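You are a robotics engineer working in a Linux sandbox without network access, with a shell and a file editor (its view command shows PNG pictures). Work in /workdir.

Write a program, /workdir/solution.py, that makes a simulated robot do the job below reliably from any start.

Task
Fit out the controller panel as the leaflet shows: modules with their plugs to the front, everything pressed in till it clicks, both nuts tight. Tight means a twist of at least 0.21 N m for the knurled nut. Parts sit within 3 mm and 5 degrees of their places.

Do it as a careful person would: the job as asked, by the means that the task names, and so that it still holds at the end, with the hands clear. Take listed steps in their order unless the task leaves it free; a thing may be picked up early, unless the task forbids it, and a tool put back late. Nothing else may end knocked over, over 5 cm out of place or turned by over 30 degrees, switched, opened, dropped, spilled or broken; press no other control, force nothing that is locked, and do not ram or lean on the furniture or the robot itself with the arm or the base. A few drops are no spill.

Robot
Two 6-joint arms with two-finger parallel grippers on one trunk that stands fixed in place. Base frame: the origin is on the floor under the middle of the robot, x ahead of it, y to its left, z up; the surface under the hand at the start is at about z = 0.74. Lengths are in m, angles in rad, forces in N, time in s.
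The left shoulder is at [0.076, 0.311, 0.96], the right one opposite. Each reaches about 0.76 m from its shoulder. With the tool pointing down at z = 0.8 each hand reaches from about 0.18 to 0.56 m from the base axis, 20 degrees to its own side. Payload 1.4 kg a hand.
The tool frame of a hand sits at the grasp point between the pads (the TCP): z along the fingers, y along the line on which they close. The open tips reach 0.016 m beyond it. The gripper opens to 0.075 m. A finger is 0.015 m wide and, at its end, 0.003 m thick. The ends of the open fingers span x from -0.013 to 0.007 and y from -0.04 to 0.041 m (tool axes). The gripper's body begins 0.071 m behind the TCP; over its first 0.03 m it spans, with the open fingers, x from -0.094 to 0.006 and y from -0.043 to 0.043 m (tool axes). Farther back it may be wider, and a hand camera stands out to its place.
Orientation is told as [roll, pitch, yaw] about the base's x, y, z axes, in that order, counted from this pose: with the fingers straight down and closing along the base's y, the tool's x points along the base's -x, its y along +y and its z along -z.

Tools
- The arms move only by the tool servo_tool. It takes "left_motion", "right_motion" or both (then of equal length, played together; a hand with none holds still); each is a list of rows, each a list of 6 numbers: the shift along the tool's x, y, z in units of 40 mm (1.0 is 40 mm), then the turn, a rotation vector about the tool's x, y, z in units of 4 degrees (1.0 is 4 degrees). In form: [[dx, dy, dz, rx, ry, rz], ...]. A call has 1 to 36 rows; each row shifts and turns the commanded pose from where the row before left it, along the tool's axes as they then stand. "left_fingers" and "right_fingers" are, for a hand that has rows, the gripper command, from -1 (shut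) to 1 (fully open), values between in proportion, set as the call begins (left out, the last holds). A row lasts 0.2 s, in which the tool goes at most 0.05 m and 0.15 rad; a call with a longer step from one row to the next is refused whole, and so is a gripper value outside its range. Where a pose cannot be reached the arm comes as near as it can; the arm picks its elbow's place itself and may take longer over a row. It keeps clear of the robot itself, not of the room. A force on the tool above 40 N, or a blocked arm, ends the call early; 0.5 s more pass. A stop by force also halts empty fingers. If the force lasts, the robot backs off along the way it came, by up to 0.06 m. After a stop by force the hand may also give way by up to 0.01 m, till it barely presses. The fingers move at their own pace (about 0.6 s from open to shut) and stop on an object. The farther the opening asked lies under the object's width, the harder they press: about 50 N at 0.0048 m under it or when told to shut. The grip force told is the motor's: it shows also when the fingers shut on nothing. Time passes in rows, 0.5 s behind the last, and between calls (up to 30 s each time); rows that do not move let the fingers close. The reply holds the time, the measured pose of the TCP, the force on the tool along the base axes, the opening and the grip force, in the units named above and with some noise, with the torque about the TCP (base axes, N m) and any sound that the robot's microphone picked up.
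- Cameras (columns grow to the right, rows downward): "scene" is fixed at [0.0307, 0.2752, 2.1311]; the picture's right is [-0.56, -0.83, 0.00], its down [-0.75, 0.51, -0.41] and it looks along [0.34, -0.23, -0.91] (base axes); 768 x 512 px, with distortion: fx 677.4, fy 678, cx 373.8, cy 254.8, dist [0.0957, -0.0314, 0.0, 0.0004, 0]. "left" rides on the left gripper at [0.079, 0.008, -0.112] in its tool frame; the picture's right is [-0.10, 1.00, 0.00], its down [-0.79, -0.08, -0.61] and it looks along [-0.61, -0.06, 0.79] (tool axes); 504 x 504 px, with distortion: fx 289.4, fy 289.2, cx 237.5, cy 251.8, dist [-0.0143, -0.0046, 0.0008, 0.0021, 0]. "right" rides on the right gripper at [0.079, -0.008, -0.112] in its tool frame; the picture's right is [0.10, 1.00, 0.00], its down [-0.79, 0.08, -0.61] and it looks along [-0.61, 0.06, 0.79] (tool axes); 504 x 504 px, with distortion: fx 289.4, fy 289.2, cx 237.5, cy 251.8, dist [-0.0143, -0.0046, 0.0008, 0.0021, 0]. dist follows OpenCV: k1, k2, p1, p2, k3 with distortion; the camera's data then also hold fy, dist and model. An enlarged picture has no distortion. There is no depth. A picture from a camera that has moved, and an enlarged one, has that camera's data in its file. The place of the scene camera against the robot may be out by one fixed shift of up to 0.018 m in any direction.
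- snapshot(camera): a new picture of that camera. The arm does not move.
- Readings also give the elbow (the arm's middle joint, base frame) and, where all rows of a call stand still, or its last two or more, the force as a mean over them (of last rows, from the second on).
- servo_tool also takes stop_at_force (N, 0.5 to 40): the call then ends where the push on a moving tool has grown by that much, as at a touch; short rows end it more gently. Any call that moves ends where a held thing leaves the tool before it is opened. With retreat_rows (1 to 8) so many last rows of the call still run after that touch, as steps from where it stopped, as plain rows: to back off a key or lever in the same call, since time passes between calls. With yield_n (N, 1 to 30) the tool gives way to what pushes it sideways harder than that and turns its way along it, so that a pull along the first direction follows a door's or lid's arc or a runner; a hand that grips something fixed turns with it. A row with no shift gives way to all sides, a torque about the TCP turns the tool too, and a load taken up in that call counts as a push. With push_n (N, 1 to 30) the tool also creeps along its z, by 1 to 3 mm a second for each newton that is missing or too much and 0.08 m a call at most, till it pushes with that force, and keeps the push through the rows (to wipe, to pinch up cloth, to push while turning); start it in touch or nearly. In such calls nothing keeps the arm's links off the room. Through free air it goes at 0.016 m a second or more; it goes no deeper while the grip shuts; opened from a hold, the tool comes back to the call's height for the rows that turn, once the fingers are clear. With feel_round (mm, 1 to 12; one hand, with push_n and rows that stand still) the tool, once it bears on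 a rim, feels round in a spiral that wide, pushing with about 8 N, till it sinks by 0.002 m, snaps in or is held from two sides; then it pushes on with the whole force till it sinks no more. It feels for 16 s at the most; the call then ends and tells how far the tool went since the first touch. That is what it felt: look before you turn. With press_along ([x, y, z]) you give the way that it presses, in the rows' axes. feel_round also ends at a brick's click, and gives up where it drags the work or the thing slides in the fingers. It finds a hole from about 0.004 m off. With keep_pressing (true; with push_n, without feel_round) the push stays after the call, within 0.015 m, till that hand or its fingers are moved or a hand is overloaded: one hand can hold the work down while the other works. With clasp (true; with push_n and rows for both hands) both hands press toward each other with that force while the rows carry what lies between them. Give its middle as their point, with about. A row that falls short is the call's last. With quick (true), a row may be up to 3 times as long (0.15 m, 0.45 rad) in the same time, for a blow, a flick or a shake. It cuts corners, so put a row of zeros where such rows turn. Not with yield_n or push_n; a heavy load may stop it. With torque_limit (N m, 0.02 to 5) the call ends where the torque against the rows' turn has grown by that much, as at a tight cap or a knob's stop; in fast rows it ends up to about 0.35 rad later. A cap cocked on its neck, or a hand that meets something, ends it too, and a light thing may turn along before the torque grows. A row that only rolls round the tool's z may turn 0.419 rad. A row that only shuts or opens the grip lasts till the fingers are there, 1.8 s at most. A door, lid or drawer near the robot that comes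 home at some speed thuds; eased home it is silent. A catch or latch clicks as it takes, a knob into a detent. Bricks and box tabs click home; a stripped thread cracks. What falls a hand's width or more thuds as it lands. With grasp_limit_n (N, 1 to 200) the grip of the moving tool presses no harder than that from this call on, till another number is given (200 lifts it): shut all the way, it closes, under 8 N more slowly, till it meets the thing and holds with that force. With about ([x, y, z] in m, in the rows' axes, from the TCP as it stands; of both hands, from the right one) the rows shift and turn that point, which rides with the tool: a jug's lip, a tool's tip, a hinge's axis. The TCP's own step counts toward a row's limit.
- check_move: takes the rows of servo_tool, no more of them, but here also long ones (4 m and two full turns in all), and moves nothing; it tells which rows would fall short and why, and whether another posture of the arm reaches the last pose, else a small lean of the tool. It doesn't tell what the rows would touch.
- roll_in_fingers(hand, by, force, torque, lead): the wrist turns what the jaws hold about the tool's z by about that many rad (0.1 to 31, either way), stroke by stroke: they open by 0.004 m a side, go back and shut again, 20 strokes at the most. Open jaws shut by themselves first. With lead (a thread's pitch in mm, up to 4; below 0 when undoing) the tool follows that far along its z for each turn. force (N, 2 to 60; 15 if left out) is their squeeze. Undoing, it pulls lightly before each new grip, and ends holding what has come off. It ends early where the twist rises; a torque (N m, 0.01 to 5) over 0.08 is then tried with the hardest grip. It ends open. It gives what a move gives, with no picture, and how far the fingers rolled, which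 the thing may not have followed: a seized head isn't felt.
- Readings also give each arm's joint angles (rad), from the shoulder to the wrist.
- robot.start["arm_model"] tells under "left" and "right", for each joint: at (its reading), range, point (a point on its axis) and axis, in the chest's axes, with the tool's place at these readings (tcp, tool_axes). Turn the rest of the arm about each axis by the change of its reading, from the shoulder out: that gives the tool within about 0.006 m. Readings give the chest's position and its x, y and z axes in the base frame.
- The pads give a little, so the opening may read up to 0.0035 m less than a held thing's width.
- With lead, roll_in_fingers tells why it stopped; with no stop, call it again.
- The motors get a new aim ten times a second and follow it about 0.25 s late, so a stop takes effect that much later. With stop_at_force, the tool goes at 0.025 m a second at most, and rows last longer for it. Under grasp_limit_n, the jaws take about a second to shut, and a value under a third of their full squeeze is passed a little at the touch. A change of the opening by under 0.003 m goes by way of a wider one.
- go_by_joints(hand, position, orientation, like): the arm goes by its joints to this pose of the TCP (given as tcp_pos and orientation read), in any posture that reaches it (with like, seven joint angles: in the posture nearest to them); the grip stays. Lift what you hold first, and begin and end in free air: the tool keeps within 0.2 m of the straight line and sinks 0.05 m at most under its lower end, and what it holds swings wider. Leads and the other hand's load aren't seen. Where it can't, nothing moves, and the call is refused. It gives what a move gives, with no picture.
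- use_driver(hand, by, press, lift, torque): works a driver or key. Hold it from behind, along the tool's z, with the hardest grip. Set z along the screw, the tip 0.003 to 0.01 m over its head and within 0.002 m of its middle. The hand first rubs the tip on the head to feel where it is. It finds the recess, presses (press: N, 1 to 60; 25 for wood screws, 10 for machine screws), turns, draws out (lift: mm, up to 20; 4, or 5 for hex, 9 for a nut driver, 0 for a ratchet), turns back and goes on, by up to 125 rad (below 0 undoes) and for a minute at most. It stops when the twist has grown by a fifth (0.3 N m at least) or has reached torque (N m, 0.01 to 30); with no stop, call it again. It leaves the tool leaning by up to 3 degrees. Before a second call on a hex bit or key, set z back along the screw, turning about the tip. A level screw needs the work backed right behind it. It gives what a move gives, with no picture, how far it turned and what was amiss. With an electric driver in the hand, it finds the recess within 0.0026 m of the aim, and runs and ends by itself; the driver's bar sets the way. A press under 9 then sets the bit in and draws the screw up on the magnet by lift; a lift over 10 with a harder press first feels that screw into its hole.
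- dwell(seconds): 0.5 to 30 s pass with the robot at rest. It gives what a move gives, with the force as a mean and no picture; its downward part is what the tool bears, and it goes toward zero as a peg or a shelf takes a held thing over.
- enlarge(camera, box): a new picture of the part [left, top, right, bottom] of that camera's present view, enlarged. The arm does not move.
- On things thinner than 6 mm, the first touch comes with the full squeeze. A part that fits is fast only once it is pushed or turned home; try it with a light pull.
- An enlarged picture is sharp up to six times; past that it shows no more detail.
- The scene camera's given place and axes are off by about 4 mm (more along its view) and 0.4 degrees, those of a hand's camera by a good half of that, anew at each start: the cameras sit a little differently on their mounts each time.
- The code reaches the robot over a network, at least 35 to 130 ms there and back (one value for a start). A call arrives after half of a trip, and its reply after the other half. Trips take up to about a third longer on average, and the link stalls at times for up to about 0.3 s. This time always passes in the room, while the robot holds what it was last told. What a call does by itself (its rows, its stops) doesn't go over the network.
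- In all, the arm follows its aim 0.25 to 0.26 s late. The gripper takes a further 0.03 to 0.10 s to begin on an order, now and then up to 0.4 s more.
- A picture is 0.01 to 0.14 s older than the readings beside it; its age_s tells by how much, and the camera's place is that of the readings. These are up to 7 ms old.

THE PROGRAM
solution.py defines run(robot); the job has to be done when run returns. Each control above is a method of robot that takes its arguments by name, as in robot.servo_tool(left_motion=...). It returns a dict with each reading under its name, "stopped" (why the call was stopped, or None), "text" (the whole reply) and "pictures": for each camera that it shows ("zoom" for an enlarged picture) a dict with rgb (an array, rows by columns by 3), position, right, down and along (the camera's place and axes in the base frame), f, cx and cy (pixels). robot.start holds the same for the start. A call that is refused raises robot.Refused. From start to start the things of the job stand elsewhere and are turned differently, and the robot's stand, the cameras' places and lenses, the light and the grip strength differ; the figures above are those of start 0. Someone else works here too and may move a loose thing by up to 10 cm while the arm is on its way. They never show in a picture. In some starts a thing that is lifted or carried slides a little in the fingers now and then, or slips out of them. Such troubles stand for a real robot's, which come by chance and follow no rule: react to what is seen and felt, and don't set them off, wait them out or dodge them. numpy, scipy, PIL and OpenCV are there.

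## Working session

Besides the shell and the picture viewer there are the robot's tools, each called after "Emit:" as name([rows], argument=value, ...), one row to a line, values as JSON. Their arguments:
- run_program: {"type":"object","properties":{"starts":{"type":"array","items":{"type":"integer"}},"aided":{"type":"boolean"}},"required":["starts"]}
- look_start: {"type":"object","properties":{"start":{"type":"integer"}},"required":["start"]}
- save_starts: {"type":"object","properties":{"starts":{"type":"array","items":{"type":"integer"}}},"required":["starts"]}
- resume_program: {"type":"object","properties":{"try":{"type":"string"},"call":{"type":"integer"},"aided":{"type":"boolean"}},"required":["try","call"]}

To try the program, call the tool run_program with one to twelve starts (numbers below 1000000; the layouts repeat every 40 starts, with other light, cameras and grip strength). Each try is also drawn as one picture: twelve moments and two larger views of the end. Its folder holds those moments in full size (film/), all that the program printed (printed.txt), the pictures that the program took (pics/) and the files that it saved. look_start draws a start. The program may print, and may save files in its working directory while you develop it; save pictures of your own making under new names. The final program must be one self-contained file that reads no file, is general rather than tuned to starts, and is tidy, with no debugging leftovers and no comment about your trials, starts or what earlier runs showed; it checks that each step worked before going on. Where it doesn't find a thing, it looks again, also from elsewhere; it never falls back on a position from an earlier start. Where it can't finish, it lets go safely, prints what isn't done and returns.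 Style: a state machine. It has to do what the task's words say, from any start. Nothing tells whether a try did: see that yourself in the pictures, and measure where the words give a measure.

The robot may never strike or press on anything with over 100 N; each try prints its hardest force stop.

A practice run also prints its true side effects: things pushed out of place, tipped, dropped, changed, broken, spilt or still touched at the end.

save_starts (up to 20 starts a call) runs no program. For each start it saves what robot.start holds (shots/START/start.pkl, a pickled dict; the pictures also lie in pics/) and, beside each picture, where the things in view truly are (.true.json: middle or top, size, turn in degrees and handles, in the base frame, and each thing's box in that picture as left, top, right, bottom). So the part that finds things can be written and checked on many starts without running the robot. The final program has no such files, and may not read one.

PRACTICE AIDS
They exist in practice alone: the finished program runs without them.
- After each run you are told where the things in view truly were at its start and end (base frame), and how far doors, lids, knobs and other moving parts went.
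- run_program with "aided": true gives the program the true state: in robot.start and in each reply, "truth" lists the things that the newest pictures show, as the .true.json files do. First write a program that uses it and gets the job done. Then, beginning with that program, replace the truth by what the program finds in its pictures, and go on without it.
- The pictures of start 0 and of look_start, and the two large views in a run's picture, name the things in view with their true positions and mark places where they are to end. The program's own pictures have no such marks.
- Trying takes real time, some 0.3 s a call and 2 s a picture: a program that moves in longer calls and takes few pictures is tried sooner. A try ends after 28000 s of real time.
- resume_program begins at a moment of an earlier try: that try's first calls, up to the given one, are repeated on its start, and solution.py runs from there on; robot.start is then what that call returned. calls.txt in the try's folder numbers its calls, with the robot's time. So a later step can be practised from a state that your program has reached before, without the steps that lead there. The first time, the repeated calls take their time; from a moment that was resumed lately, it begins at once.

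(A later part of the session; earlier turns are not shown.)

```bash
cd /workdir && for s in 0 3; do echo START $s; grep -E "PECK|PRESS|>>|=====|step|relaxed|left part|failed|not seen" runs/009_start$s/log.txt | sed 's/  */ /g' | cut -c1-210; done
```

```text
START 0
[24 38s] ===== yellow fuse
[39 56s] step 3 way [ 1. 1. 1. -1. -1. 1.] delta [-1.4 12.3 8. -6.6 -2.2 0.7] B [ 0. 6.4 3.7 5.5 -2.3 0.3]
[42 61s] PECK fuse 3 0 want [ 2.5 -2.5] seen [ 4.8 -6.1 11.1 -0.3 -0.1 -0.3] sink7 [-0.8] F [ 1.1 -0.2 6. ] [4.2 2.3 9.7] lag [ 1.4 10.5 14. -13.9 -3.6 -0.4]
[45 66s] PECK fuse 3 1 want [ 2.5 -2.5] seen [ 1.5 0.1 10. 0.3 -0.1 0.3] sink7 [-5.] F [-3.6 -2.5 3.9] [-1.2 -2. 6.3] lag [-1.2 -0.6 13.7 -9.4 3.9 -6.6]
[48 71s] PECK fuse 3 2 want [ 2.5 -2.5] seen [ 2.2 -2.2 11.4 -0.1 -0.2 -0. ] sink7 [-5.5] F [3.8 2.6 5.5] [2.5 0.9 6.8] lag [-0.1 1.8 11.4 -7.7 7.1 -7. ]
[51 76s] PECK fuse 3 3 want [ 2.5 -2.5] seen [ 3.8 -2.2 11.6 -0.1 -0.5 -0.1] sink7 [-0.9] F [-3.7 -3.5 5. ] [-4.1 -3.1 9. ] lag [ 1.1 5. 23.4 -17.1 -3.4 1.7]
[54 80s] PECK fuse 3 4 want [1.3 0.6] seen [-0.6 2.7 11.5 0. -0. 0.6] sink7 [-1.5] F [1.7 1.8 4.7] [-4.6 -3.5 8.5] lag [ -1.2 8.2 16.3 -14.4 0.5 2.6]
[57 85s] PECK fuse 3 5 want [-0.6 -0.6] seen [-0.1 0. 9.6 0.1 -0.3 0.1] sink7 [-4.6] F [0.6 0.9 4.2] [0.7 0. 6.2] lag [ 1.6 -0.8 11.9 1.6 1.6 -3.5]
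[60 90s] PECK fuse 3 6 want [0.4 0.6] seen [-0.2 0. 9.8 -0. 0. -0.1] sink7 [-4.9] F [1.5 0.3 3.4] [4.1 2.5 7.6] lag [ 0.3 0.1 9.4 -0. -1.7 -0.9]
[63 94s] PECK fuse 3 7 want [-0.4 0.2] seen [-0.3 0. 9.9 0.2 -0.2 -0.1] sink7 [-4.9] F [3. 0.4 3.7] [0.5 1.1 6.3] lag [0.4 4.1 3.4 6.8 0.3 0.3]
[66 99s] PECK fuse 3 8 want [ 1. -0.2] seen [-0.1 0. 8.6 0. -0.3 -0. ] sink7 [-4.4] F [-3.1 -2.3 4.2] [-2.7 -3.2 7.1] lag [-1.5 2.2 2.9 4.4 -1.8 -5.3]
[69 104s] PECK fuse 3 9 want [0.1 0.5] seen [-0.1 0. 8. -0.1 -0.5 -0.1] sink7 [-2.6] F [2.8 0.4 3.7] [1.6 0.5 5.6] lag [-1.2 5.3 0.8 7. -5.6 -1.4]
[72 108s] PECK fuse 3 10 want [-0. 0.7] seen [-0.4 0. 10. -0.2 -0.4 -0.1] sink7 [-4.9] F [2.6 0.1 3.5] [3.2 1.4 6. ] lag [ 0.4 2.6 6.1 3.5 -3.3 1.6]
[74 110s] PRESS fuse 7 seen [-0. -0. 4.6 -0.4 -0.4 -0.3] read [-1.6 1.5 3.2 -0.2 0.1 -0.2] F [-1.6 -1.1 8.6] None
[75 111s] >> servo_tool None heard: snap
[76 111s] PRESS fuse 10 seen [-0. -0. 0.3 -0.3 -0.1 -0.5] read [-2.5 1.2 -1.9 -0.3 0.3 -0.2] F [ 0.9 0.7 11.3] snap
[78 112s] relaxed part-goal read [-1.2 1.4 0.4 -0.3 -0. -0.3] seen [ 0. -0. 0.3 -0.3 -0.1 -0.5] F [-4.4 -3.1 0.3] op 7.9
[81 115s] left part-goal read None seen [ 0.5 -0. -0. -0.2 -0.8 -0.4] F [-0.2 -0.1 -1.1] op 13.0
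[81 115s] ===== teal relay
[96 133s] step 3 way [ 1. 1. 1. -1. -1. 1.] delta [ -2.8 1.8 27.3 -23. -4.4 3.9] B [ 0. 7.1 4.2 9.7 -5.1 0.4]
[99 138s] PECK relay 3 0 want [ 2.5 -2.5] seen [ 5.2 -4.1 6.4 0.3 -0.7 -0.4] sink7 [-1.3] F [3.6 4.8 6.3] [2.6 3.8 8.4] lag [ -0.7 7.5 16.2 -13.5 2.7 3.5]
[102 143s] PECK relay 3 1 want [ 2.5 -2.5] seen [ 4.3 -2.1 6.4 0.1 -0.2 -0.1] sink7 [-0.8] F [2.8 3.1 6.7] [1.9 2. 9.3] lag [-0.6 6.4 15.4 -7.5 -1.5 3.3]
[105 147s] PECK relay 3 2 want [ 2.5 -2.5] seen [ 3.5 -3.5 6.4 -0. -0.3 -0.3] sink7 [-1.9] F [0.8 1.1 4.6] [-3. -2.8 9.1] lag [-1.2 7.3 10.6 -2.9 -5.4 3.3]
[108 152s] PECK relay 3 3 want [ 2.5 -2.5] seen [ 1.6 -3.7 6.5 0. 0.1 -0. ] sink7 [-1.1] F [-1.2 -2.4 5.4] [ 2.6 3.2 10.5] lag [ 0.3 11.9 4.7 -3.3 -1. 3.7]
[111 157s] PECK relay 3 4 want [-0.2 -0.5] seen [-1.2 -0.1 5.9 0.4 0.5 0.1] sink7 [-2.7] F [1.3 1.4 4. ] [-5.5 -5.3 7.3] lag [ -0.2 5.8 11.6 -11.8 4.9 -1.9]
[114 162s] PECK relay 3 5 want [-0.3 0.6] seen [-0.9 -0.1 5.6 -0. -0.1 0.1] sink7 [-2.5] F [-2.8 -3.5 5.2] [2.5 1.2 8.6] lag [ 0.2 10.4 -3.1 4.7 -2.4 2.9]
[117 167s] PECK relay 3 6 want [ 0. -0.2] seen [-0.9 -0.1 5.5 0.1 0. 0. ] sink7 [-1.9] F [-3.6 -4.5 5.8] [3.8 1.6 8.4] lag [-1.3 8.3 4.4 -2.2 -2.6 1.2]
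[120 172s] PECK relay 3 7 want [0.5 0.4] seen [ 0.1 -0.1 5.4 0. -0.1 0. ] sink7 [-0.8] F [-2.4 -2.5 6. ] [ 3.9 5.8 10.4] lag [-0.8 11.8 3.1 -4.6 -2.1 1.2]
[123 176s] PECK relay 3 8 want [-0.5 0.7] seen [-1.2 -0.1 5.8 -0. 0.3 0.2] sink7 [-2.3] F [-1.5 -1.1 4.5] [ 0. -0.6 8. ] lag [ -0.9 5.9 12.2 -15.3 -1. 0.7]
[126 181s] PECK relay 3 9 want [-1.1 -0.9] seen [ 0.1 -0.1 5.1 0.3 -0.3 -0.1] sink7 [-1.2] F [3.7 3.2 6.3] [0.5 0.3 8.4] lag [ 0.9 10.1 4. -2.8 0.5 -0.9]
[129 186s] PECK relay 3 10 want [-0.5 -0.4] seen [-1. -0. 5.2 0. 0.4 0.4] sink7 [-2.4] F [3. 3. 6.9] [-1.4 -0.6 7.8] lag [-0.4 8.8 2.7 -2.6 1.1 2. ]
[131 187s] PRESS relay 7 seen [-0.8 -0.1 3.8 -0.5 0.6 0.2] read [-3.7 0.9 0.9 -0.4 1.1 0.5] F [-4.8 -6.1 7.8] None
[132 189s] >> servo_tool None heard: snap
[133 189s] PRESS relay 10 seen [-0.9 -0.1 1.2 -0.4 0.6 0. ] read [-4.5 0.8 -2.4 -0.4 1.2 0.5] F [-5.7 -5.2 11.3] snap
[135 190s] relaxed part-goal read [-2. 0.4 0.5 -0.3 0.5 0.1] seen [-0.9 -0.1 1.1 -0.3 0.4 0.1] F [-1.6 -1.9 2.1] op 20.9
[138 194s] left part-goal read None seen [-1.4 -0.1 1.7 0.4 -0.1 0. ] F [-0.5 -0.8 -2.2] op 25.9
[139 199s] ===== grey module
[154 217s] step 6 way [-1. 1. 1. -1. 1. -1.] delta [ -5.8 11.7 1.7 -22.7 10.1 -2.6] B [ 0. 7.2 4.3 10.1 -1.5 -0.3]
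[157 221s] PECK module 6 0 want [ 2.5 -2.5] seen [ 2.9 -4. 9.9 -0.1 -0.2 -0.1] sink7 [-0.3] F [-4.8 0.5 3.9] [-5.1 1.4 8.1] lag [ -4.1 16. -5.1 -18.9 6.1 -0.9]
[160 226s] PECK module 6 1 want [ 2.5 -2.5] seen [ 4. -4.2 10. -0.3 -0.3 0.2] sink7 [-0.4] F [-5.1 1. 4.4] [-2.4 1.2 7.9] lag [-4.2 16.2 -7.4 -9.2 9.6 -2.2]
[163 230s] PECK module 6 2 want [ 2.5 -2.5] seen [ 0.2 -0.3 7.7 0.6 0.4 0.1] sink7 [-3.4] F [ 3.3 -2. 3.4] [ 1.8 -2.3 7.3] lag [ -3.8 12.4 -13.7 -11.3 5.6 -1.2]
[166 235s] PECK module 6 3 want [ 2.5 -2.5] seen [ 1.1 -0.2 8.3 0.5 0.2 0.2] sink7 [-0.8] F [-5.6 1.9 3.6] [-0.7 -0.2 7.6] lag [ -3.2 13.1 -3.7 -21.6 7.7 -2.3]
[169 239s] PECK module 6 4 want [-0.5 -0.1] seen [ 0. -0.2 8.1 0.2 -0.1 0.3] sink7 [-0.8] F [ 3.6 -2.2 3.5] [0.4 0.2 7. ] lag [ -5. 14.9 -12.7 -4.3 8. -4.8]
[172 244s] PECK module 6 5 want [-0.5 0. ] seen [-0.3 -0.2 8.3 0.3 0. 0.1] sink7 [-4.1] F [0.3 0. 2.9] [-3.5 0.2 7. ] lag [ -4.4 2.6 1.3 -11.1 8.4 -5. ]
[175 248s] PECK module 6 6 want [-0.1 -0.7] seen [-0.2 -0.2 8.2 0.4 -0.1 0.3] sink7 [-3.6] F [-0.2 -0.6 3.9] [-3.8 1.6 6.6] lag [ -4.2 3.1 2.7 -15. 8. -3.5]
[178 253s] PECK module 6 7 want [0.2 0.9] seen [-0.5 -0.2 8.5 0.3 -0.1 0.4] sink7 [-4.1] F [ 1.7 -1.2 3.5] [-4.7 0.9 7.4] lag [ -7.5 2. 3.3 -14.1 6. -6.2]
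[181 257s] PECK module 6 8 want [0.2 0.2] seen [ 0.3 -0.2 7.6 0.1 -0.7 0.1] sink7 [-3.] F [ 4.7 -1.7 3.4] [-0.9 0.1 7.6] lag [ -5.8 13. -17.5 0.7 9.9 -5.7]
[184 262s] PECK module 6 9 want [0. 0.2] seen [-0.1 -0.2 8.4 0.4 -0.6 0. ] sink7 [-4.4] F [ 1.3 -1.6 3.6] [-7.1 2.3 6.9] lag [ -5.2 8.1 -10.3 -5. 8. -4.1]
[187 267s] PECK module 6 10 want [ 1. -0.5] seen [ 0.9 -0.1 7. 0.8 -0.7 0.3] sink7 [-1.6] F [-2.2 0.3 3.2] [ 0.4 -1.4 7.4] lag [ -7.3 12.7 -17.4 -1.7 2.1 -5. ]
[189 268s] PRESS module 7 seen [ 0.9 -0.1 5.2 0.7 -0.7 0.3] read [ 0.1 3.3 4.1 0.7 -0.4 0.5] F [ 2. -1.2 8.2] None
[191 269s] PRESS module 10 seen [ 1.1 -0.2 4. 0.7 -0.5 0.1] read [-0.5 3.4 2.2 0.8 -0. 0.2] F [-6.4 2. 11.9] None
[192 270s] >> servo_tool None heard: snap
[193 270s] PRESS module 13 seen [ 0.7 -0.1 0. 0.6 -0.2 0.1] read [-2. 3.7 -2.5 0.9 0.5 0.1] F [-0.1 -0.9 13.9] snap
[195 272s] relaxed part-goal read [ 1.2 1.4 0.8 0.4 -0.2 0.3] seen [ 1.1 -0.1 0. 0.6 -0.2 0. ] F [ 7.1 -2. 2.1] op 27.4
[198 275s] left part-goal read None seen [ 1.4 -0.2 -0.3 0.4 -0.7 -0.1] F [-2.1 -0.2 -2. ] op 32.0
[198 275s] ===== grey plug
[213 294s] step 6 way [-1. 1. 1. -1. 1. -1.] delta [ -7. 14.1 2.8 -15.6 9.1 -7.2] B [ 0. 7.1 4.3 10. -1.4 -0.4]
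[216 298s] PECK plug 6 0 want [ 2.5 -2.5] seen [ 3.3 -3.7 6.5 -0.1 -0.5 0.1] sink7 [-1.1] F [ 0.4 -0.9 5.3] [-8. 3.1 9.2] lag [ -5.6 16.1 1.3 -14.7 7.8 -4.3]
[219 303s] PECK plug 6 1 want [ 2.5 -2.5] seen [ 3.6 -2.9 6.5 -0.1 -0.1 -0.1] sink7 [-0.3] F [-3.9 1.1 5.7] [ 1.7 -1.6 10.1] lag [-6.3 18.5 -5.7 -1.3 4.4 -3.9]
[222 307s] PECK plug 6 2 want [ 2.5 -2.5] seen [ 2. -1.3 6.5 0.3 0. 0.1] sink7 [-0.5] F [-0.4 -0.7 4.7] [ 2.3 -2.5 10.6] lag [-5.3 18.1 -5.5 -3.7 0.7 -3.2]
[225 312s] PECK plug 6 3 want [ 2.5 -2.5] seen [ 1. -1.8 6.1 -0.3 0.2 0.3] sink7 [-1.1] F [ 0.8 -2. 5.7] [-0.2 0.4 8.4] lag [ -5.9 23.3 -13.8 -5.9 5.9 -5.6]
[228 316s] PECK plug 6 4 want [-0.7 -0.6] seen [-1.6 -0.3 5.6 -1.2 -0.1 0.1] sink7 [-2.8] F [-4.6 1.2 3.4] [ 2.2 -1.6 8.7] lag [-8. 14.3 -6. -5.5 3.1 -6.6]
[231 321s] PECK plug 6 5 want [-0.2 0.8] seen [ 0.1 -0.1 5.5 0.3 -0. -0. ] sink7 [-0.9] F [-1.1 -1. 4.7] [-2.2 -0.6 7.5] lag [ -5.5 19.3 -6.2 -10.4 6.5 -4.5]
[234 325s] PECK plug 6 6 want [0.1 0.2] seen [-0.2 -0.2 5.4 -0.4 0. -0.1] sink7 [-1.] F [-4.5 0.9 4.3] [ 1.6 -0.4 11.1] lag [ -7.1 12.8 2.6 -10.5 2.8 -3.7]
[237 330s] PECK plug 6 7 want [0.1 0.1] seen [ 0.1 -0.1 5.6 0.2 -0.5 0.1] sink7 [-1.5] F [ 2.2 -1.9 4. ] [-7.6 2.7 7.7] lag [-6.2 15.5 -1.4 -8.5 5.9 -6.1]
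[240 334s] PECK plug 6 8 want [0.3 0.3] seen [ 0.1 -0.1 5.6 0.7 -0.1 0. ] sink7 [-1.4] F [ 0.7 -0.5 4.5] [-3. 0.3 8.4] lag [ -7.2 16.1 -2.1 -11. 3.1 -3.3]
[243 339s] PECK plug 6 9 want [-0.5 -0.5] seen [-0.6 -0.2 5.7 -0.7 -0.2 -0.1] sink7 [-1.1] F [ 0.3 -1. 3.7] [-0.1 0.2 8.1] lag [ -7.3 17.3 -3.5 -11.4 3.4 -5.3]
[246 343s] PECK plug 6 10 want [ 0.9 -0.1] seen [ 1.9 0.3 6.5 0.3 -0.2 0.5] sink7 [-0.5] F [ 0.6 -0.5 4.7] [ 0.2 -0.4 7.6] lag [-6.7 17. -1.7 -5.9 0.3 -3. ]
[249 348s] PECK plug 6 11 want [0. 0.] seen [-0.5 -0.1 5.3 -0.2 -0.1 0.2] sink7 [-1.4] F [-4. 1.1 4.9] [-2.6 -0.8 10.3] lag [ -8.1 11.8 2.4 -11.1 -1.4 -2.9]
[252 352s] PECK plug 6 12 want [0. 0.] seen [-0.2 -0.1 5.1 -0.4 -0.4 -0.1] sink7 [-1.] F [ 1.8 -0.5 6.9] [-7.8 2.1 8.5] lag [-7.4 17.2 -5.4 -6.1 2.8 -4.8]
[255 357s] PECK plug 6 13 want [0. 0.] seen [-0.8 -0.2 5.6 -0.5 0.2 0.1] sink7 [-1.7] F [ 0.6 -0.8 4.4] [-4.8 1.9 6.5] lag [ -9. 19.9 -11.8 -3.2 1.6 -6.1]
[258 361s] PECK plug 6 14 want [0. 0.] seen [ 0.5 -0. 6.1 0.8 1.1 -0.1] sink7 [-0.8] F [-5.3 1.5 4.2] [ 1.5 -1.2 7.4] lag [ -7.2 12.3 9.9 -21.3 4.4 -7. ]
[261 366s] PECK plug 6 15 want [0. 0.] seen [ 0.4 -0.2 5.7 -0.5 0.1 -0. ] sink7 [-1.1] F [-1.4 -0.3 6. ] [ 1.7 -2.5 10.6] lag [-7.5 17. -5.6 -6.2 3.3 -4.1]
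[263 367s] relaxed part-goal read [ 0.9 0.9 5.4 0. 0.5 -0.1] seen [ 0.5 -0.1 5.3 0.1 0.3 -0.2] F [-7.6 2.6 -0.7] op 16.9
[266 370s] left part-goal read None seen [ 0.4 -0.3 5.7 0.2 -0. 0.3] F [-1.5 0.8 -1.9] op 22.0
START 3
[24 37s] ===== yellow fuse
[39 54s] step 3 way [ 1. 1. 1. -1. -1. 1.] delta [ 0.1 15.7 10. -7.8 -9.9 2.7] B [ 0. 6.4 3.8 6.4 -2.3 0.4]
[42 58s] PECK fuse 3 0 want [ 2.5 -2.5] seen [ 3.6 -5.2 11.5 -0. 0. -0.1] sink7 [-1.6] F [-1.1 -0.9 4.7] [-1.5 -0.8 10.9] lag [ 1.7 14.3 12.5 -14.4 -3.2 0.1]
[45 63s] PECK fuse 3 1 want [ 2.5 -2.5] seen [ 2.6 -2.6 11.6 -0.3 -0.1 0.3] sink7 [-1.1] F [-5.8 -3.2 4.9] [2.4 0.9 9.6] lag [ 1.2 14. 13.2 -14.2 -5.2 4.6]
[48 67s] PECK fuse 3 2 want [ 2.5 -2.5] seen [ 2.4 -2.3 11.7 -0. -0.1 0.1] sink7 [-1.1] F [ 1.7 -0.3 6.6] [ 0.1 -0.3 10.5] lag [ 0.3 14.3 13.1 -15. -5. 0.8]
[51 72s] PECK fuse 3 3 want [ 2.5 -2.5] seen [0.5 0.1 9.9 0.1 0.2 0.1] sink7 [-5.1] F [2.7 1.8 4.6] [3.7 1.5 7. ] lag [-2.8 8. 1.7 1.2 0.3 -3.7]
[54 76s] PECK fuse 3 4 want [-0. 1.5] seen [-0.8 0. 10.3 -0.6 0. -0.3] sink7 [-5.5] F [ 0.1 -0.5 3.8] [ 1.2 -1. 6.4] lag [ -0.1 4.6 8.5 -3.9 -11. 0.3]
[57 81s] PECK fuse 3 5 want [ 0.1 -0.5] seen [-0.4 0. 8.4 -0.3 -0.1 -0.2] sink7 [-3.2] F [0.8 0. 4.5] [0.5 0. 7.1] lag [-1.5 6.9 3.2 4.6 -7.7 -1.5]
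[60 85s] PECK fuse 3 6 want [-0.9 0.9] seen [-2.9 -0.7 11.9 -0.6 0.4 -0.1] sink7 [-1.1] F [0.6 0.1 6.9] [ 1.8 0.8 11. ] lag [ 0.1 13.8 15.3 -23. -6. 1.4]
[63 90s] PECK fuse 3 7 want [-0.1 -0.2] seen [-0.4 -0. 7.2 -0.4 -0.3 -0.2] sink7 [-2.8] F [-0.8 -0.1 3.9] [0.1 0. 7.4] lag [ -0.9 5.7 4.7 -2.5 -11.4 -0.6]
[66 94s] PECK fuse 3 8 want [0.3 0.3] seen [-0.2 0. 8.2 -0.5 -0.1 -0.3] sink7 [-3.2] F [-2.1 -1.6 5.3] [ 0.1 -0.3 6.7] lag [ -1.2 4.2 10.3 -11.1 -9.2 -2. ]
[69 98s] PECK fuse 3 9 want [-0.1 -0. ] seen [-0.2 0. 6.8 -0.4 -0.4 -0.3] sink7 [-2.2] F [-5.6 -3.8 4.7] [0.8 0.8 6.5] lag [ -0.3 6.9 3.5 -1.9 -10.2 -1.7]
[72 103s] PECK fuse 3 10 want [-0.2 1.1] seen [-1.4 2.9 11.8 -0.1 -0.3 -0.1] sink7 [-1.6] F [0.4 0.6 6.7] [-2. -2.5 8.6] lag [ -1.8 17.8 6.8 -15.2 -2.8 -5.6]
[75 108s] PECK fuse 3 11 want [0. 0.] seen [ 0.1 0. 5.7 -0.2 -0.2 -0.1] sink7 [-1.7] F [-4.5 -3.3 4.5] [2.6 0.4 9. ] lag [-3. 8.6 -3.6 6.7 -8.8 -3.9]
[77 109s] PRESS fuse 7 seen [-0.1 0. 4.6 -0.1 -0.2 -0.3] read [-2.8 2.7 2. 0.1 0.1 0. ] F [-0.3 -0.6 8.5] None
[78 110s] >> servo_tool None heard: snap
[79 110s] PRESS fuse 10 seen [-0.2 0. 0.4 0.1 -0.1 -0.4] read [-3.4 3.1 -2.7 0.1 0.3 -0.1] F [ 1.9 1.2 13.5] snap
[81 112s] relaxed part-goal read [-2. 3.4 1.1 0.2 -0.1 -0.1] seen [-0.2 0. 0.4 0.1 0. -0.5] F [ 0.5 -0.6 -0.7] op 8.0
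[84 115s] left part-goal read None seen [ 0.2 -0.1 0.3 -0.4 -0.6 -0.4] F [ 0.1 -0.7 -2.2] op 13.1
[84 115s] ===== orange relay
[99 132s] step 3 way [ 1. 1. 1. -1. -1. 1.] delta [ -0.2 12.1 11.6 -11.6 -5. 3. ] B [ 0. 7.1 4.3 9.8 -5.8 0.9]
[102 136s] PECK relay 3 0 want [ 2.5 -2.5] seen [ 3.2 -1.5 6.5 -0. -0.3 -0.1] sink7 [-1.6] F [-1.3 0.3 6.8] [ 0. 1. 10.1] lag [ -4.7 10.1 11.8 -11.2 -4.8 -2.1]
[105 141s] PECK relay 3 1 want [ 2.5 -2.5] seen [ 4.7 -2.9 6.6 0.2 -0.4 -0.2] sink7 [-1.6] F [2.2 2.6 6.1] [0.1 1. 7. ] lag [-1.8 10.6 10. -3.7 -3.1 -1.5]
[108 145s] PECK relay 3 2 want [ 2.5 -2.5] seen [ 3.3 -2.7 6.5 0.1 -0. -0. ] sink7 [-1.] F [-4. -5.3 3.6] [3.7 3.8 9.6] lag [-1.1 9.7 13.6 -7.5 -1.5 -0.3]
[111 150s] PECK relay 3 3 want [ 2.5 -2.5] seen [ 1.3 -5. 6.5 -0.5 0.3 -0.2] sink7 [-1.5] F [-0.1 0.6 6.3] [1.7 1.4 8.9] lag [ -1.8 12.9 7.4 -12.1 -5.7 -2.1]
[114 154s] PECK relay 3 4 want [-0. 0.3] seen [-1.2 -0.2 1.1 -0. 0. -0.1] sink7 [-1.4] F [-3.8 -5.9 3.8] [ 0.6 -0.1 7. ] lag [-1.5 7.8 -2.9 3.3 -3.8 -6.2]
[117 159s] PECK relay 3 5 want [-0.7 -0.2] seen [-1.2 -0.2 4.6 0.1 -0.2 0.1] sink7 [-4.8] F [ 1.9 -0.5 3.4] [-1.6 -2.3 7. ] lag [-3.5 7.4 -4.5 8.4 -5. -3.9]
[120 163s] PECK relay 3 6 want [ 0.5 -1.4] seen [-1. -0.2 1.1 0.1 -0.1 0.2] sink7 [-1.3] F [-1.9 -1.7 3.3] [-0.7 -1.3 7.3] lag [-5. 5.6 1.1 2.6 -2.4 -6. ]
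[123 168s] >> servo_tool stopped in row 2 (right hand): the force on the tool passed its limit at 40 N (the readings are from after the stop); the commanded pose is now the measured one stops so far: 1, the har
[123 168s] PECK relay 3 7 want [ 0.3 -0.8] seen [-1.9 -0.8 5.3 -0.1 0.2 -0.1] sink7 [-1.7] F [-1.7 -3.6 2.5] [4.4 3.2 1.1] lag [ 0. -49.7 -29.8 -68.9 40.9 -6.1]
[124 171s] >> servo_tool stopped in row 13 (right hand): the force on the tool passed its limit at 40 N (the readings are from after the stop); the commanded pose is now the measured one stops so far: 2, the ha
[126 172s] >> servo_tool None stops so far: 2, the hardest at 40 N
[126 172s] PECK relay 3 8 want [ 0. -0.4] seen [ 0.2 -0.3 6. 0.2 0.4 0.5] sink7 [-7.5] F [ 0.3 0. -0.6] [0.9 0.9 6.9] lag [ 2.6 3.9 9.9 -11.9 10.9 -3.8]
[127 175s] >> servo_tool None stops so far: 2, the hardest at 40 N
[129 176s] >> servo_tool None stops so far: 2, the hardest at 40 N
[129 176s] PECK relay 3 9 want [ 0.3 -0.8] seen [ 1.5 -2.8 6.7 -0.3 0.1 0.3] sink7 [-1.4] F [ 0.9 -0.2 4.9] [-1.8 -1.8 9.5] lag [ 3.5 12. 11.2 -16.8 5. 3.7]
[130 180s] >> servo_tool None stops so far: 2, the hardest at 40 N
[132 181s] >> servo_tool None stops so far: 2, the hardest at 40 N
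[132 181s] PECK relay 3 10 want [ 0.2 -0.2] seen [-1.1 -0.2 1.2 -0.1 0.3 0.1] sink7 [-2.5] F [3.9 5.4 5.3] [-2.1 -3.4 6.8] lag [-0.9 4.8 4.2 -7.8 2.7 -3.3]
[133 182s] >> servo_tool None stops so far: 2, the hardest at 40 N
[134 182s] PRESS relay 7 seen [-0.9 -0.1 1.2 0. 0.2 -0.2] read [-3.3 0.6 -2.1 0. 0.6 0.1] F [-0.2 0.6 9.9] None
[135 184s] >> servo_tool None stops so far: 2, the hardest at 40 N
[136 184s] PRESS relay 10 seen [-0.6 0. 1.1 0.1 0.1 -0.1] read [-3.4 1. -3.3 0.2 0.7 0.2] F [ 1.2 1.7 12.9] None
[137 185s] >> servo_tool None stops so far: 2, the hardest at 40 N
[138 185s] PRESS relay 13 seen [-0.5 0.2 1. 0.4 -0.1 -0.2] read [-4.8 1.1 -5. 0.3 0.8 0.2] F [ 2.2 2.5 15.4] None
[139 188s] >> servo_tool stopped in row 2 (right hand): the arm was blocked; the commanded pose is now the measured one stops so far: 3, the hardest at 40 N | stopped in row 2 (right hand): the arm was blocked;
[140 188s] PRESS relay 16 seen [-0.7 0.2 1.2 0.1 -0.3 -0.2] read [-1.3 0.5 0.8 0.1 -0.2 -0.2] F [-0.3 0.6 0.1] None
[141 189s] >> servo_tool None stops so far: 3, the hardest at 40 N
[142 189s] relaxed part-goal read [-0.4 -0.8 1.3 0.2 -0.2 -0.3] seen [-0.9 0.2 1.1 0.1 -0.2 -0.2] F [ 3.6 4.4 -0.4] op 21.2
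[143 190s] >> servo_tool None stops so far: 3, the hardest at 40 N
[144 191s] >> servo_tool None stops so far: 3, the hardest at 40 N
[145 191s] left part-goal read None seen [-0.4 -0.1 1.2 0.2 -1.3 0.4] F [-0.3 -0.2 -2.6] op 26.0
[146 196s] >> servo_tool None stops so far: 3, the hardest at 40 N
[146 196s] ===== grey module
[147 200s] >> servo_tool None stops so far: 3, the hardest at 40 N
[148 201s] >> servo_tool None stops so far: 3, the hardest at 40 N
[150 203s] >> servo_tool None stops so far: 3, the hardest at 40 N
[152 204s] >> servo_tool None stops so far: 3, the hardest at 40 N
[153 205s] >> servo_tool None stops so far: 3, the hardest at 40 N
[154 206s] >> servo_tool None stops so far: 3, the hardest at 40 N
[155 208s] >> servo_tool None stops so far: 3, the hardest at 40 N
[157 211s] >> servo_tool None stops so far: 3, the hardest at 40 N
[158 212s] >> servo_tool None stops so far: 3, the hardest at 40 N
[160 213s] >> servo_tool None stops so far: 3, the hardest at 40 N
[161 213s] step 3 way [-1. 1. 1. -1. 1. -1.] delta [ -4.9 8.8 2. -12. 4.2 -6.4] B [ 0. 7.2 4.5 12.2 -1.6 -0.5]
[162 216s] >> servo_tool None stops so far: 3, the hardest at 40 N
[164 218s] >> servo_tool None stops so far: 3, the hardest at 40 N
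[164 218s] PECK module 3 0 want [ 2.5 -2.5] seen [ 2.3 -2.1 9.3 0.2 0.1 0. ] sink7 [-5.3] F [ 2.5 -1.6 4.3] [-1.3 -0.4 7.5] lag [ -2.6 1.7 5.7 -27.2 3.8 0.5]
[165 221s] >> servo_tool None stops so far: 3, the hardest at 40 N
[167 222s] >> servo_tool None stops so far: 3, the hardest at 40 N
[167 222s] PECK module 3 1 want [ 2.5 -2.5] seen [ 0.6 -0.4 7.4 0.6 0.7 0. ] sink7 [-3.2] F [ 4.2 -1.8 4.1] [ 4.1 -1.9 7.2] lag [ -3. 1.2 6. -25. 2.9 -1.7]
[168 226s] >> servo_tool None stops so far: 3, the hardest at 40 N
[170 227s] >> servo_tool None stops so far: 3, the hardest at 40 N
[170 227s] PECK module 3 2 want [ 2.5 -2.5] seen [ 1.1 -0.4 8.5 0.5 0.5 0.1] sink7 [-4.] F [ 2.8 -2.2 5.8] [-3. 1. 7.6] lag [ -2.9 2.7 2.8 -23.3 3. -1.6]
[171 230s] >> servo_tool None stops so far: 3, the hardest at 40 N
[173 231s] >> servo_tool None stops so far: 3, the hardest at 40 N
[173 231s] PECK module 3 3 want [ 2.5 -2.5] seen [ 0.3 -0.5 5.8 0.4 0.7 0.2] sink7 [-1.6] F [-0.3 -0.2 4.3] [ 2.1 -0.6 7.9] lag [ -2.1 -0.1 9.4 -30.2 3.1 -4.9]
[174 234s] >> servo_tool None stops so far: 3, the hardest at 40 N
[176 236s] >> servo_tool None stops so far: 3, the hardest at 40 N
[176 236s] PECK module 3 4 want [ 0.4 -0.9] seen [ 0.4 -0.4 5.3 0.4 0.6 0.1] sink7 [-2.2] F [ 3.7 -1.6 5.9] [-3.9 1.4 6.8] lag [ -2.4 -5.1 12.1 -22.1 3.6 -5.2]
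[177 239s] >> servo_tool None stops so far: 3, the hardest at 40 N
[179 240s] >> servo_tool None stops so far: 3, the hardest at 40 N
[179 240s] PECK module 3 5 want [ 0.5 -0.2] seen [ 1.8 -0.4 8.9 0.2 0.1 0.1] sink7 [-5.2] F [ 1.8 -1.8 5.5] [-3.9 0.8 9.1] lag [ -3.4 -3.3 10.5 -21.8 4.9 -5.8]
[180 244s] >> servo_tool None stops so far: 3, the hardest at 40 N
[182 245s] >> servo_tool None stops so far: 3, the hardest at 40 N
[182 245s] PECK module 3 6 want [0.7 0.2] seen [ 0.2 -0.3 7.6 0.3 0.3 -0.1] sink7 [-3.4] F [ 2.2 -1.8 3.7] [-0.9 -0.8 6.6] lag [ -4.1 -3.4 13.2 -24.5 4.8 -4.7]
[183 248s] >> servo_tool None stops so far: 3, the hardest at 40 N
[185 249s] >> servo_tool None stops so far: 3, the hardest at 40 N
[185 249s] PECK module 3 7 want [-0.7 -0.2] seen [ 0.5 -0.3 6.4 0.3 0.4 0.1] sink7 [-2.2] F [ 0.1 -1.4 4.5] [-2.3 1.1 7.4] lag [ -3.7 -8.5 22.9 -28.6 5.9 -4.4]
[186 252s] >> servo_tool None stops so far: 3, the hardest at 40 N
[188 254s] >> servo_tool None stops so far: 3, the hardest at 40 N
[188 254s] PECK module 3 8 want [-0.4 0. ] seen [-0.3 -0.4 8.1 0.2 0.3 -0.1] sink7 [-4.] F [ 0.1 -1.1 3.8] [-0.9 -1.5 7.4] lag [ -2.5 -13.2 32. -37. 7.4 -3. ]
[189 257s] >> servo_tool None stops so far: 3, the hardest at 40 N
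[191 258s] >> servo_tool None stops so far: 3, the hardest at 40 N
[191 258s] PECK module 3 9 want [ 0.1 -0.5] seen [ 0.4 -0.4 6.3 0.3 0.6 -0. ] sink7 [-2.3] F [ 0.9 -0.9 4.5] [ 4.9 -2.4 9.1] lag [ -1.9 -5.5 14.9 -23.4 6.8 -4.5]
[192 261s] >> servo_tool None stops so far: 3, the hardest at 40 N
[194 262s] >> servo_tool None stops so far: 3, the hardest at 40 N
[194 262s] PECK module 3 10 want [1.1 0.4] seen [ 4.2 -0.7 10. 0. -0.2 0. ] sink7 [-1.2] F [-4.8 1.6 3.5] [-6.9 2.5 7.2] lag [ -3.4 -4.1 28.4 -31.3 4.7 -4.5]
[195 266s] >> servo_tool None stops so far: 3, the hardest at 40 N
[197 267s] >> servo_tool None stops so far: 3, the hardest at 40 N
[197 267s] PECK module 3 11 want [0. 0.] seen [ 0.8 -0.3 6.4 0. 0.1 0.1] sink7 [-2.3] F [ 3.2 -2. 3.9] [-3.3 0.6 6.9] lag [ -2.8 -8. 18.7 -19.1 7.3 -4.4]
[198 268s] >> servo_tool None stops so far: 3, the hardest at 40 N
[199 268s] PRESS module 7 seen [ 0.9 -0.3 4.8 0.1 0.1 -0. ] read [-1. 1. 2.4 0.2 0.6 0.1] F [-4.4 1.1 6.5] None
[200 269s] >> servo_tool None stops so far: 3, the hardest at 40 N
[201 269s] PRESS module 10 seen [ 1. -0.3 3.7 0.1 -0. -0.2] read [-1.3 0.8 0.7 0.2 0.5 -0.2] F [ 0.3 -0.4 13. ] None
[202 270s] >> servo_tool None heard: snap | stops so far: 3, the hardest at 40 N
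[203 270s] PRESS module 13 seen [ 0.6 -0.3 0.1 0.2 -0. -0.1] read [-3.6 1.8 -4.4 0.4 1. -0.1] F [-2.1 -0.5 13.8] snap
[204 272s] >> servo_tool None stops so far: 3, the hardest at 40 N
[205 272s] relaxed part-goal read [-0.2 -0.1 0. 0.1 0.6 -0.1] seen [ 0.7 -0.2 0.3 0.3 0.4 0. ] F [-9.9 3.1 -0.3] op 27.099999999999998
[206 274s] >> servo_tool None stops so far: 3, the hardest at 40 N
[207 275s] >> servo_tool None stops so far: 3, the hardest at 40 N
[208 275s] left part-goal read None seen [ 0.9 -0.3 -0. 0.5 -0.3 -0.1] F [ 0.3 -0.2 -1.6] op 32.199999999999996
[208 275s] ===== grey plug
[209 279s] >> servo_tool None stops so far: 3, the hardest at 40 N
[210 280s] >> servo_tool None stops so far: 3, the hardest at 40 N
[212 281s] >> servo_tool None stops so far: 3, the hardest at 40 N
[214 283s] >> servo_tool None stops so far: 3, the hardest at 40 N
[215 284s] >> servo_tool None stops so far: 3, the hardest at 40 N
[216 285s] >> servo_tool None stops so far: 3, the hardest at 40 N
[217 287s] >> servo_tool None stops so far: 3, the hardest at 40 N
[219 290s] >> servo_tool None stops so far: 3, the hardest at 40 N
[220 291s] >> servo_tool None stops so far: 3, the hardest at 40 N
[222 292s] >> servo_tool None stops so far: 3, the hardest at 40 N
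[223 292s] step 6 way [-1. 1. 1. -1. 1. -1.] delta [ -2.9 -1.9 31.3 -22.1 6.6 -3.9] B [ 0. 7.1 4.5 12.1 -1.1 -0.6]
[224 295s] >> servo_tool None stops so far: 3, the hardest at 40 N
[226 296s] >> servo_tool None stops so far: 3, the hardest at 40 N
[226 296s] PECK plug 6 0 want [ 2.5 -2.5] seen [ 1.7 -3.4 6.5 -0.1 -0.1 0. ] sink7 [-1.5] F [ 0.5 -0.8 5. ] [-6.5 1.3 8.4] lag [ -2. 1. 26. -25.3 5.2 -2.6]
[227 300s] >> servo_tool None stops so far: 3, the hardest at 40 N
[229 301s] >> servo_tool None stops so far: 3, the hardest at 40 N
[229 301s] PECK plug 6 1 want [ 2.5 -2.5] seen [ 3.5 -2.8 6.5 -0.3 0.2 -0. ] sink7 [-1.3] F [-6.5 0.7 4.2] [-4.8 0.3 7.3] lag [ -1.5 -1.6 29.4 -22.8 5.8 -2. ]
[230 304s] >> servo_tool None stops so far: 3, the hardest at 40 N
[232 305s] >> servo_tool None stops so far: 3, the hardest at 40 N
[232 305s] PECK plug 6 2 want [ 2.5 -2.5] seen [ 2.9 -1.9 6.6 -1. 0.1 0.3] sink7 [-1.] F [-0.8 -0.6 4.8] [ 1. -1.5 9.9] lag [ -0.8 -3.2 31.9 -21.5 5. 2. ]
[233 308s] >> servo_tool None stops so far: 3, the hardest at 40 N
[235 309s] >> servo_tool None stops so far: 3, the hardest at 40 N
[235 309s] PECK plug 6 3 want [ 2.5 -2.5] seen [ 2.5 -2.9 6.6 -0.1 0.1 0.1] sink7 [-0.8] F [-1.4 0.1 4.9] [ 2.6 -0.2 7.8] lag [ -1.2 1.7 22.9 -15.6 7.1 -2.8]
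[236 312s] >> servo_tool None stops so far: 3, the hardest at 40 N
[238 314s] >> servo_tool None stops so far: 3, the hardest at 40 N
[238 314s] PECK plug 6 4 want [-0.5 0.8] seen [-0.9 -0.1 5.6 -0.5 -0.3 -0.1] sink7 [-2.8] F [-0.4 -0.9 4. ] [ 0.6 -1.5 7.5] lag [ -2.2 -3.3 21.7 -12.9 4.8 -4.4]
[239 317s] >> servo_tool None stops so far: 3, the hardest at 40 N
[241 318s] >> servo_tool None stops so far: 3, the hardest at 40 N
[241 318s] PECK plug 6 5 want [ 0.4 -0.8] seen [ 0.6 0. 6. 0.3 -0.1 -0.1] sink7 [-1.5] F [-3.2 1.1 3.5] [-1.8 0.4 6.8] lag [ 0.6 -1.9 25.2 -18.1 4.9 -0.8]
[242 321s] >> servo_tool None stops so far: 3, the hardest at 40 N
[244 322s] >> servo_tool None stops so far: 3, the hardest at 40 N
[244 322s] PECK plug 6 6 want [-0.1 -0.2] seen [-1.2 -0. 4.5 -0.2 -0.2 -0.3] sink7 [-1.7] F [ 3. -0.7 4.7] [ 1.8 -1.5 7.1] lag [ -1.1 -1.2 19.8 -15.4 5.5 -3. ]
[245 325s] >> servo_tool None stops so far: 3, the hardest at 40 N
[247 326s] >> servo_tool None stops so far: 3, the hardest at 40 N
[247 326s] PECK plug 6 7 want [-0.6 -0.2] seen [-2.3 -0. 5.1 -0.2 -0.2 -0.4] sink7 [-1.3] F [ 1.8 -2. 5.1] [-1.8 0.5 7.1] lag [ -1.9 -1.5 25.6 -22.8 3.5 -4.2]
[248 329s] >> servo_tool None stops so far: 3, the hardest at 40 N
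[250 330s] >> servo_tool None stops so far: 3, the hardest at 40 N
[250 330s] PECK plug 6 8 want [-0.6 0.2] seen [ 0.2 -0. 5.5 -0.5 0.1 -0.4] sink7 [-1.4] F [ 1.8 -2.5 6.2] [ 0.8 -1.1 7.8] lag [ -1.9 -2.2 28.2 -22.9 4.1 -1.7]
[251 334s] >> servo_tool None stops so far: 3, the hardest at 40 N
[253 335s] >> servo_tool None stops so far: 3, the hardest at 40 N
[253 335s] PECK plug 6 9 want [0.4 0.3] seen [-0.3 -0. 4.9 -0.2 -0.4 -0.1] sink7 [-1.] F [-5.9 1.3 5. ] [ 1. -1.6 8.1] lag [ -3.4 2.4 15.4 -11.4 3.1 -3.5]
[254 338s] >> servo_tool None stops so far: 3, the hardest at 40 N
[256 339s] >> servo_tool None stops so far: 3, the hardest at 40 N
[256 339s] PECK plug 6 10 want [ 0.2 -0.8] seen [ 0.1 -0. 5.5 0. 0.4 0.3] sink7 [-1.7] F [ 1.5 -1.3 6.6] [ 3.4 -1.3 9.7] lag [ -2.3 -1.2 24.5 -20.2 -0.6 -1.1]
[257 342s] >> servo_tool None stops so far: 3, the hardest at 40 N
[259 343s] >> servo_tool None stops so far: 3, the hardest at 40 N
[259 343s] PECK plug 6 11 want [0. 0.] seen [ 0.2 -0. 5.5 -0.1 0. -0.1] sink7 [-1.4] F [ 1.4 -1.4 5.1] [-5.6 2.1 8.2] lag [ -0.4 -4. 28.8 -23.3 4.8 -4.4]
[260 346s] >> servo_tool None stops so far: 3, the hardest at 40 N
[262 348s] >> servo_tool None stops so far: 3, the hardest at 40 N
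[262 348s] PECK plug 6 12 want [0. 0.] seen [ 0. -0.1 5.5 -0. 0.1 -0. ] sink7 [-1.2] F [ 1.5 -1.3 6.5] [-3.1 0.8 7.5] lag [ -1.9 -3.2 27.9 -22.4 3.1 -2.8]
[263 351s] >> servo_tool None stops so far: 3, the hardest at 40 N
[265 352s] >> servo_tool None stops so far: 3, the hardest at 40 N
[265 352s] PECK plug 6 13 want [0. 0.] seen [ 0.2 -0.1 5.7 -0.5 0.2 0.3] sink7 [-1.1] F [-3.7 0.7 4.6] [-5.6 3. 7.6] lag [ -2.3 -6.5 34.4 -29.1 3. -5.6]
[266 355s] >> servo_tool None stops so far: 3, the hardest at 40 N
[268 356s] >> servo_tool None stops so far: 3, the hardest at 40 N
[268 356s] PECK plug 6 14 want [0. 0.] seen [0.7 0.1 5.7 0.3 0. 0.5] sink7 [-1.2] F [-1.2 -0.3 5.6] [ 1.1 -1.8 8.8] lag [ -0.3 -6. 34.6 -26.3 3.6 -2.5]
[269 359s] >> servo_tool None stops so far: 3, the hardest at 40 N
[271 360s] >> servo_tool None stops so far: 3, the hardest at 40 N
[271 360s] PECK plug 6 15 want [0. 0.] seen [ 0.2 -0. 5.5 -0.1 -0. -0.3] sink7 [-1.] F [-4.2 1. 5.6] [-1.8 0.8 7.2] lag [ -1.2 -4.2 29.8 -22.9 4.3 -1.3]
[272 362s] >> servo_tool None stops so far: 3, the hardest at 40 N
[273 362s] relaxed part-goal read [ 0.9 2.1 5.1 0.2 -0.1 0.1] seen [ 0.3 -0. 5.3 -0. -0. -0.3] F [ 3.2 -2.3 0.7] op 16.799999999999997
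[274 363s] >> servo_tool None stops so far: 3, the hardest at 40 N
[275 364s] >> servo_tool None stops so far: 3, the hardest at 40 N
[276 364s] left part-goal read None seen [-2.3 0.1 3.1 0.8 -1.1 -0.5] F [-0.4 -0.2 -2.2] op 21.6
[277 367s] >> servo_tool None stops so far: 3, the hardest at 40 N
[278 372s] >> servo_tool None stops so far: 3, the hardest at 40 N
[279 373s] >> servo_tool None stops so far: 3, the hardest at 40 N
[282 378s] >> servo_tool None stops so far: 3, the hardest at 40 N
[283 382s] >> servo_tool None stops so far: 3, the hardest at 40 N
```

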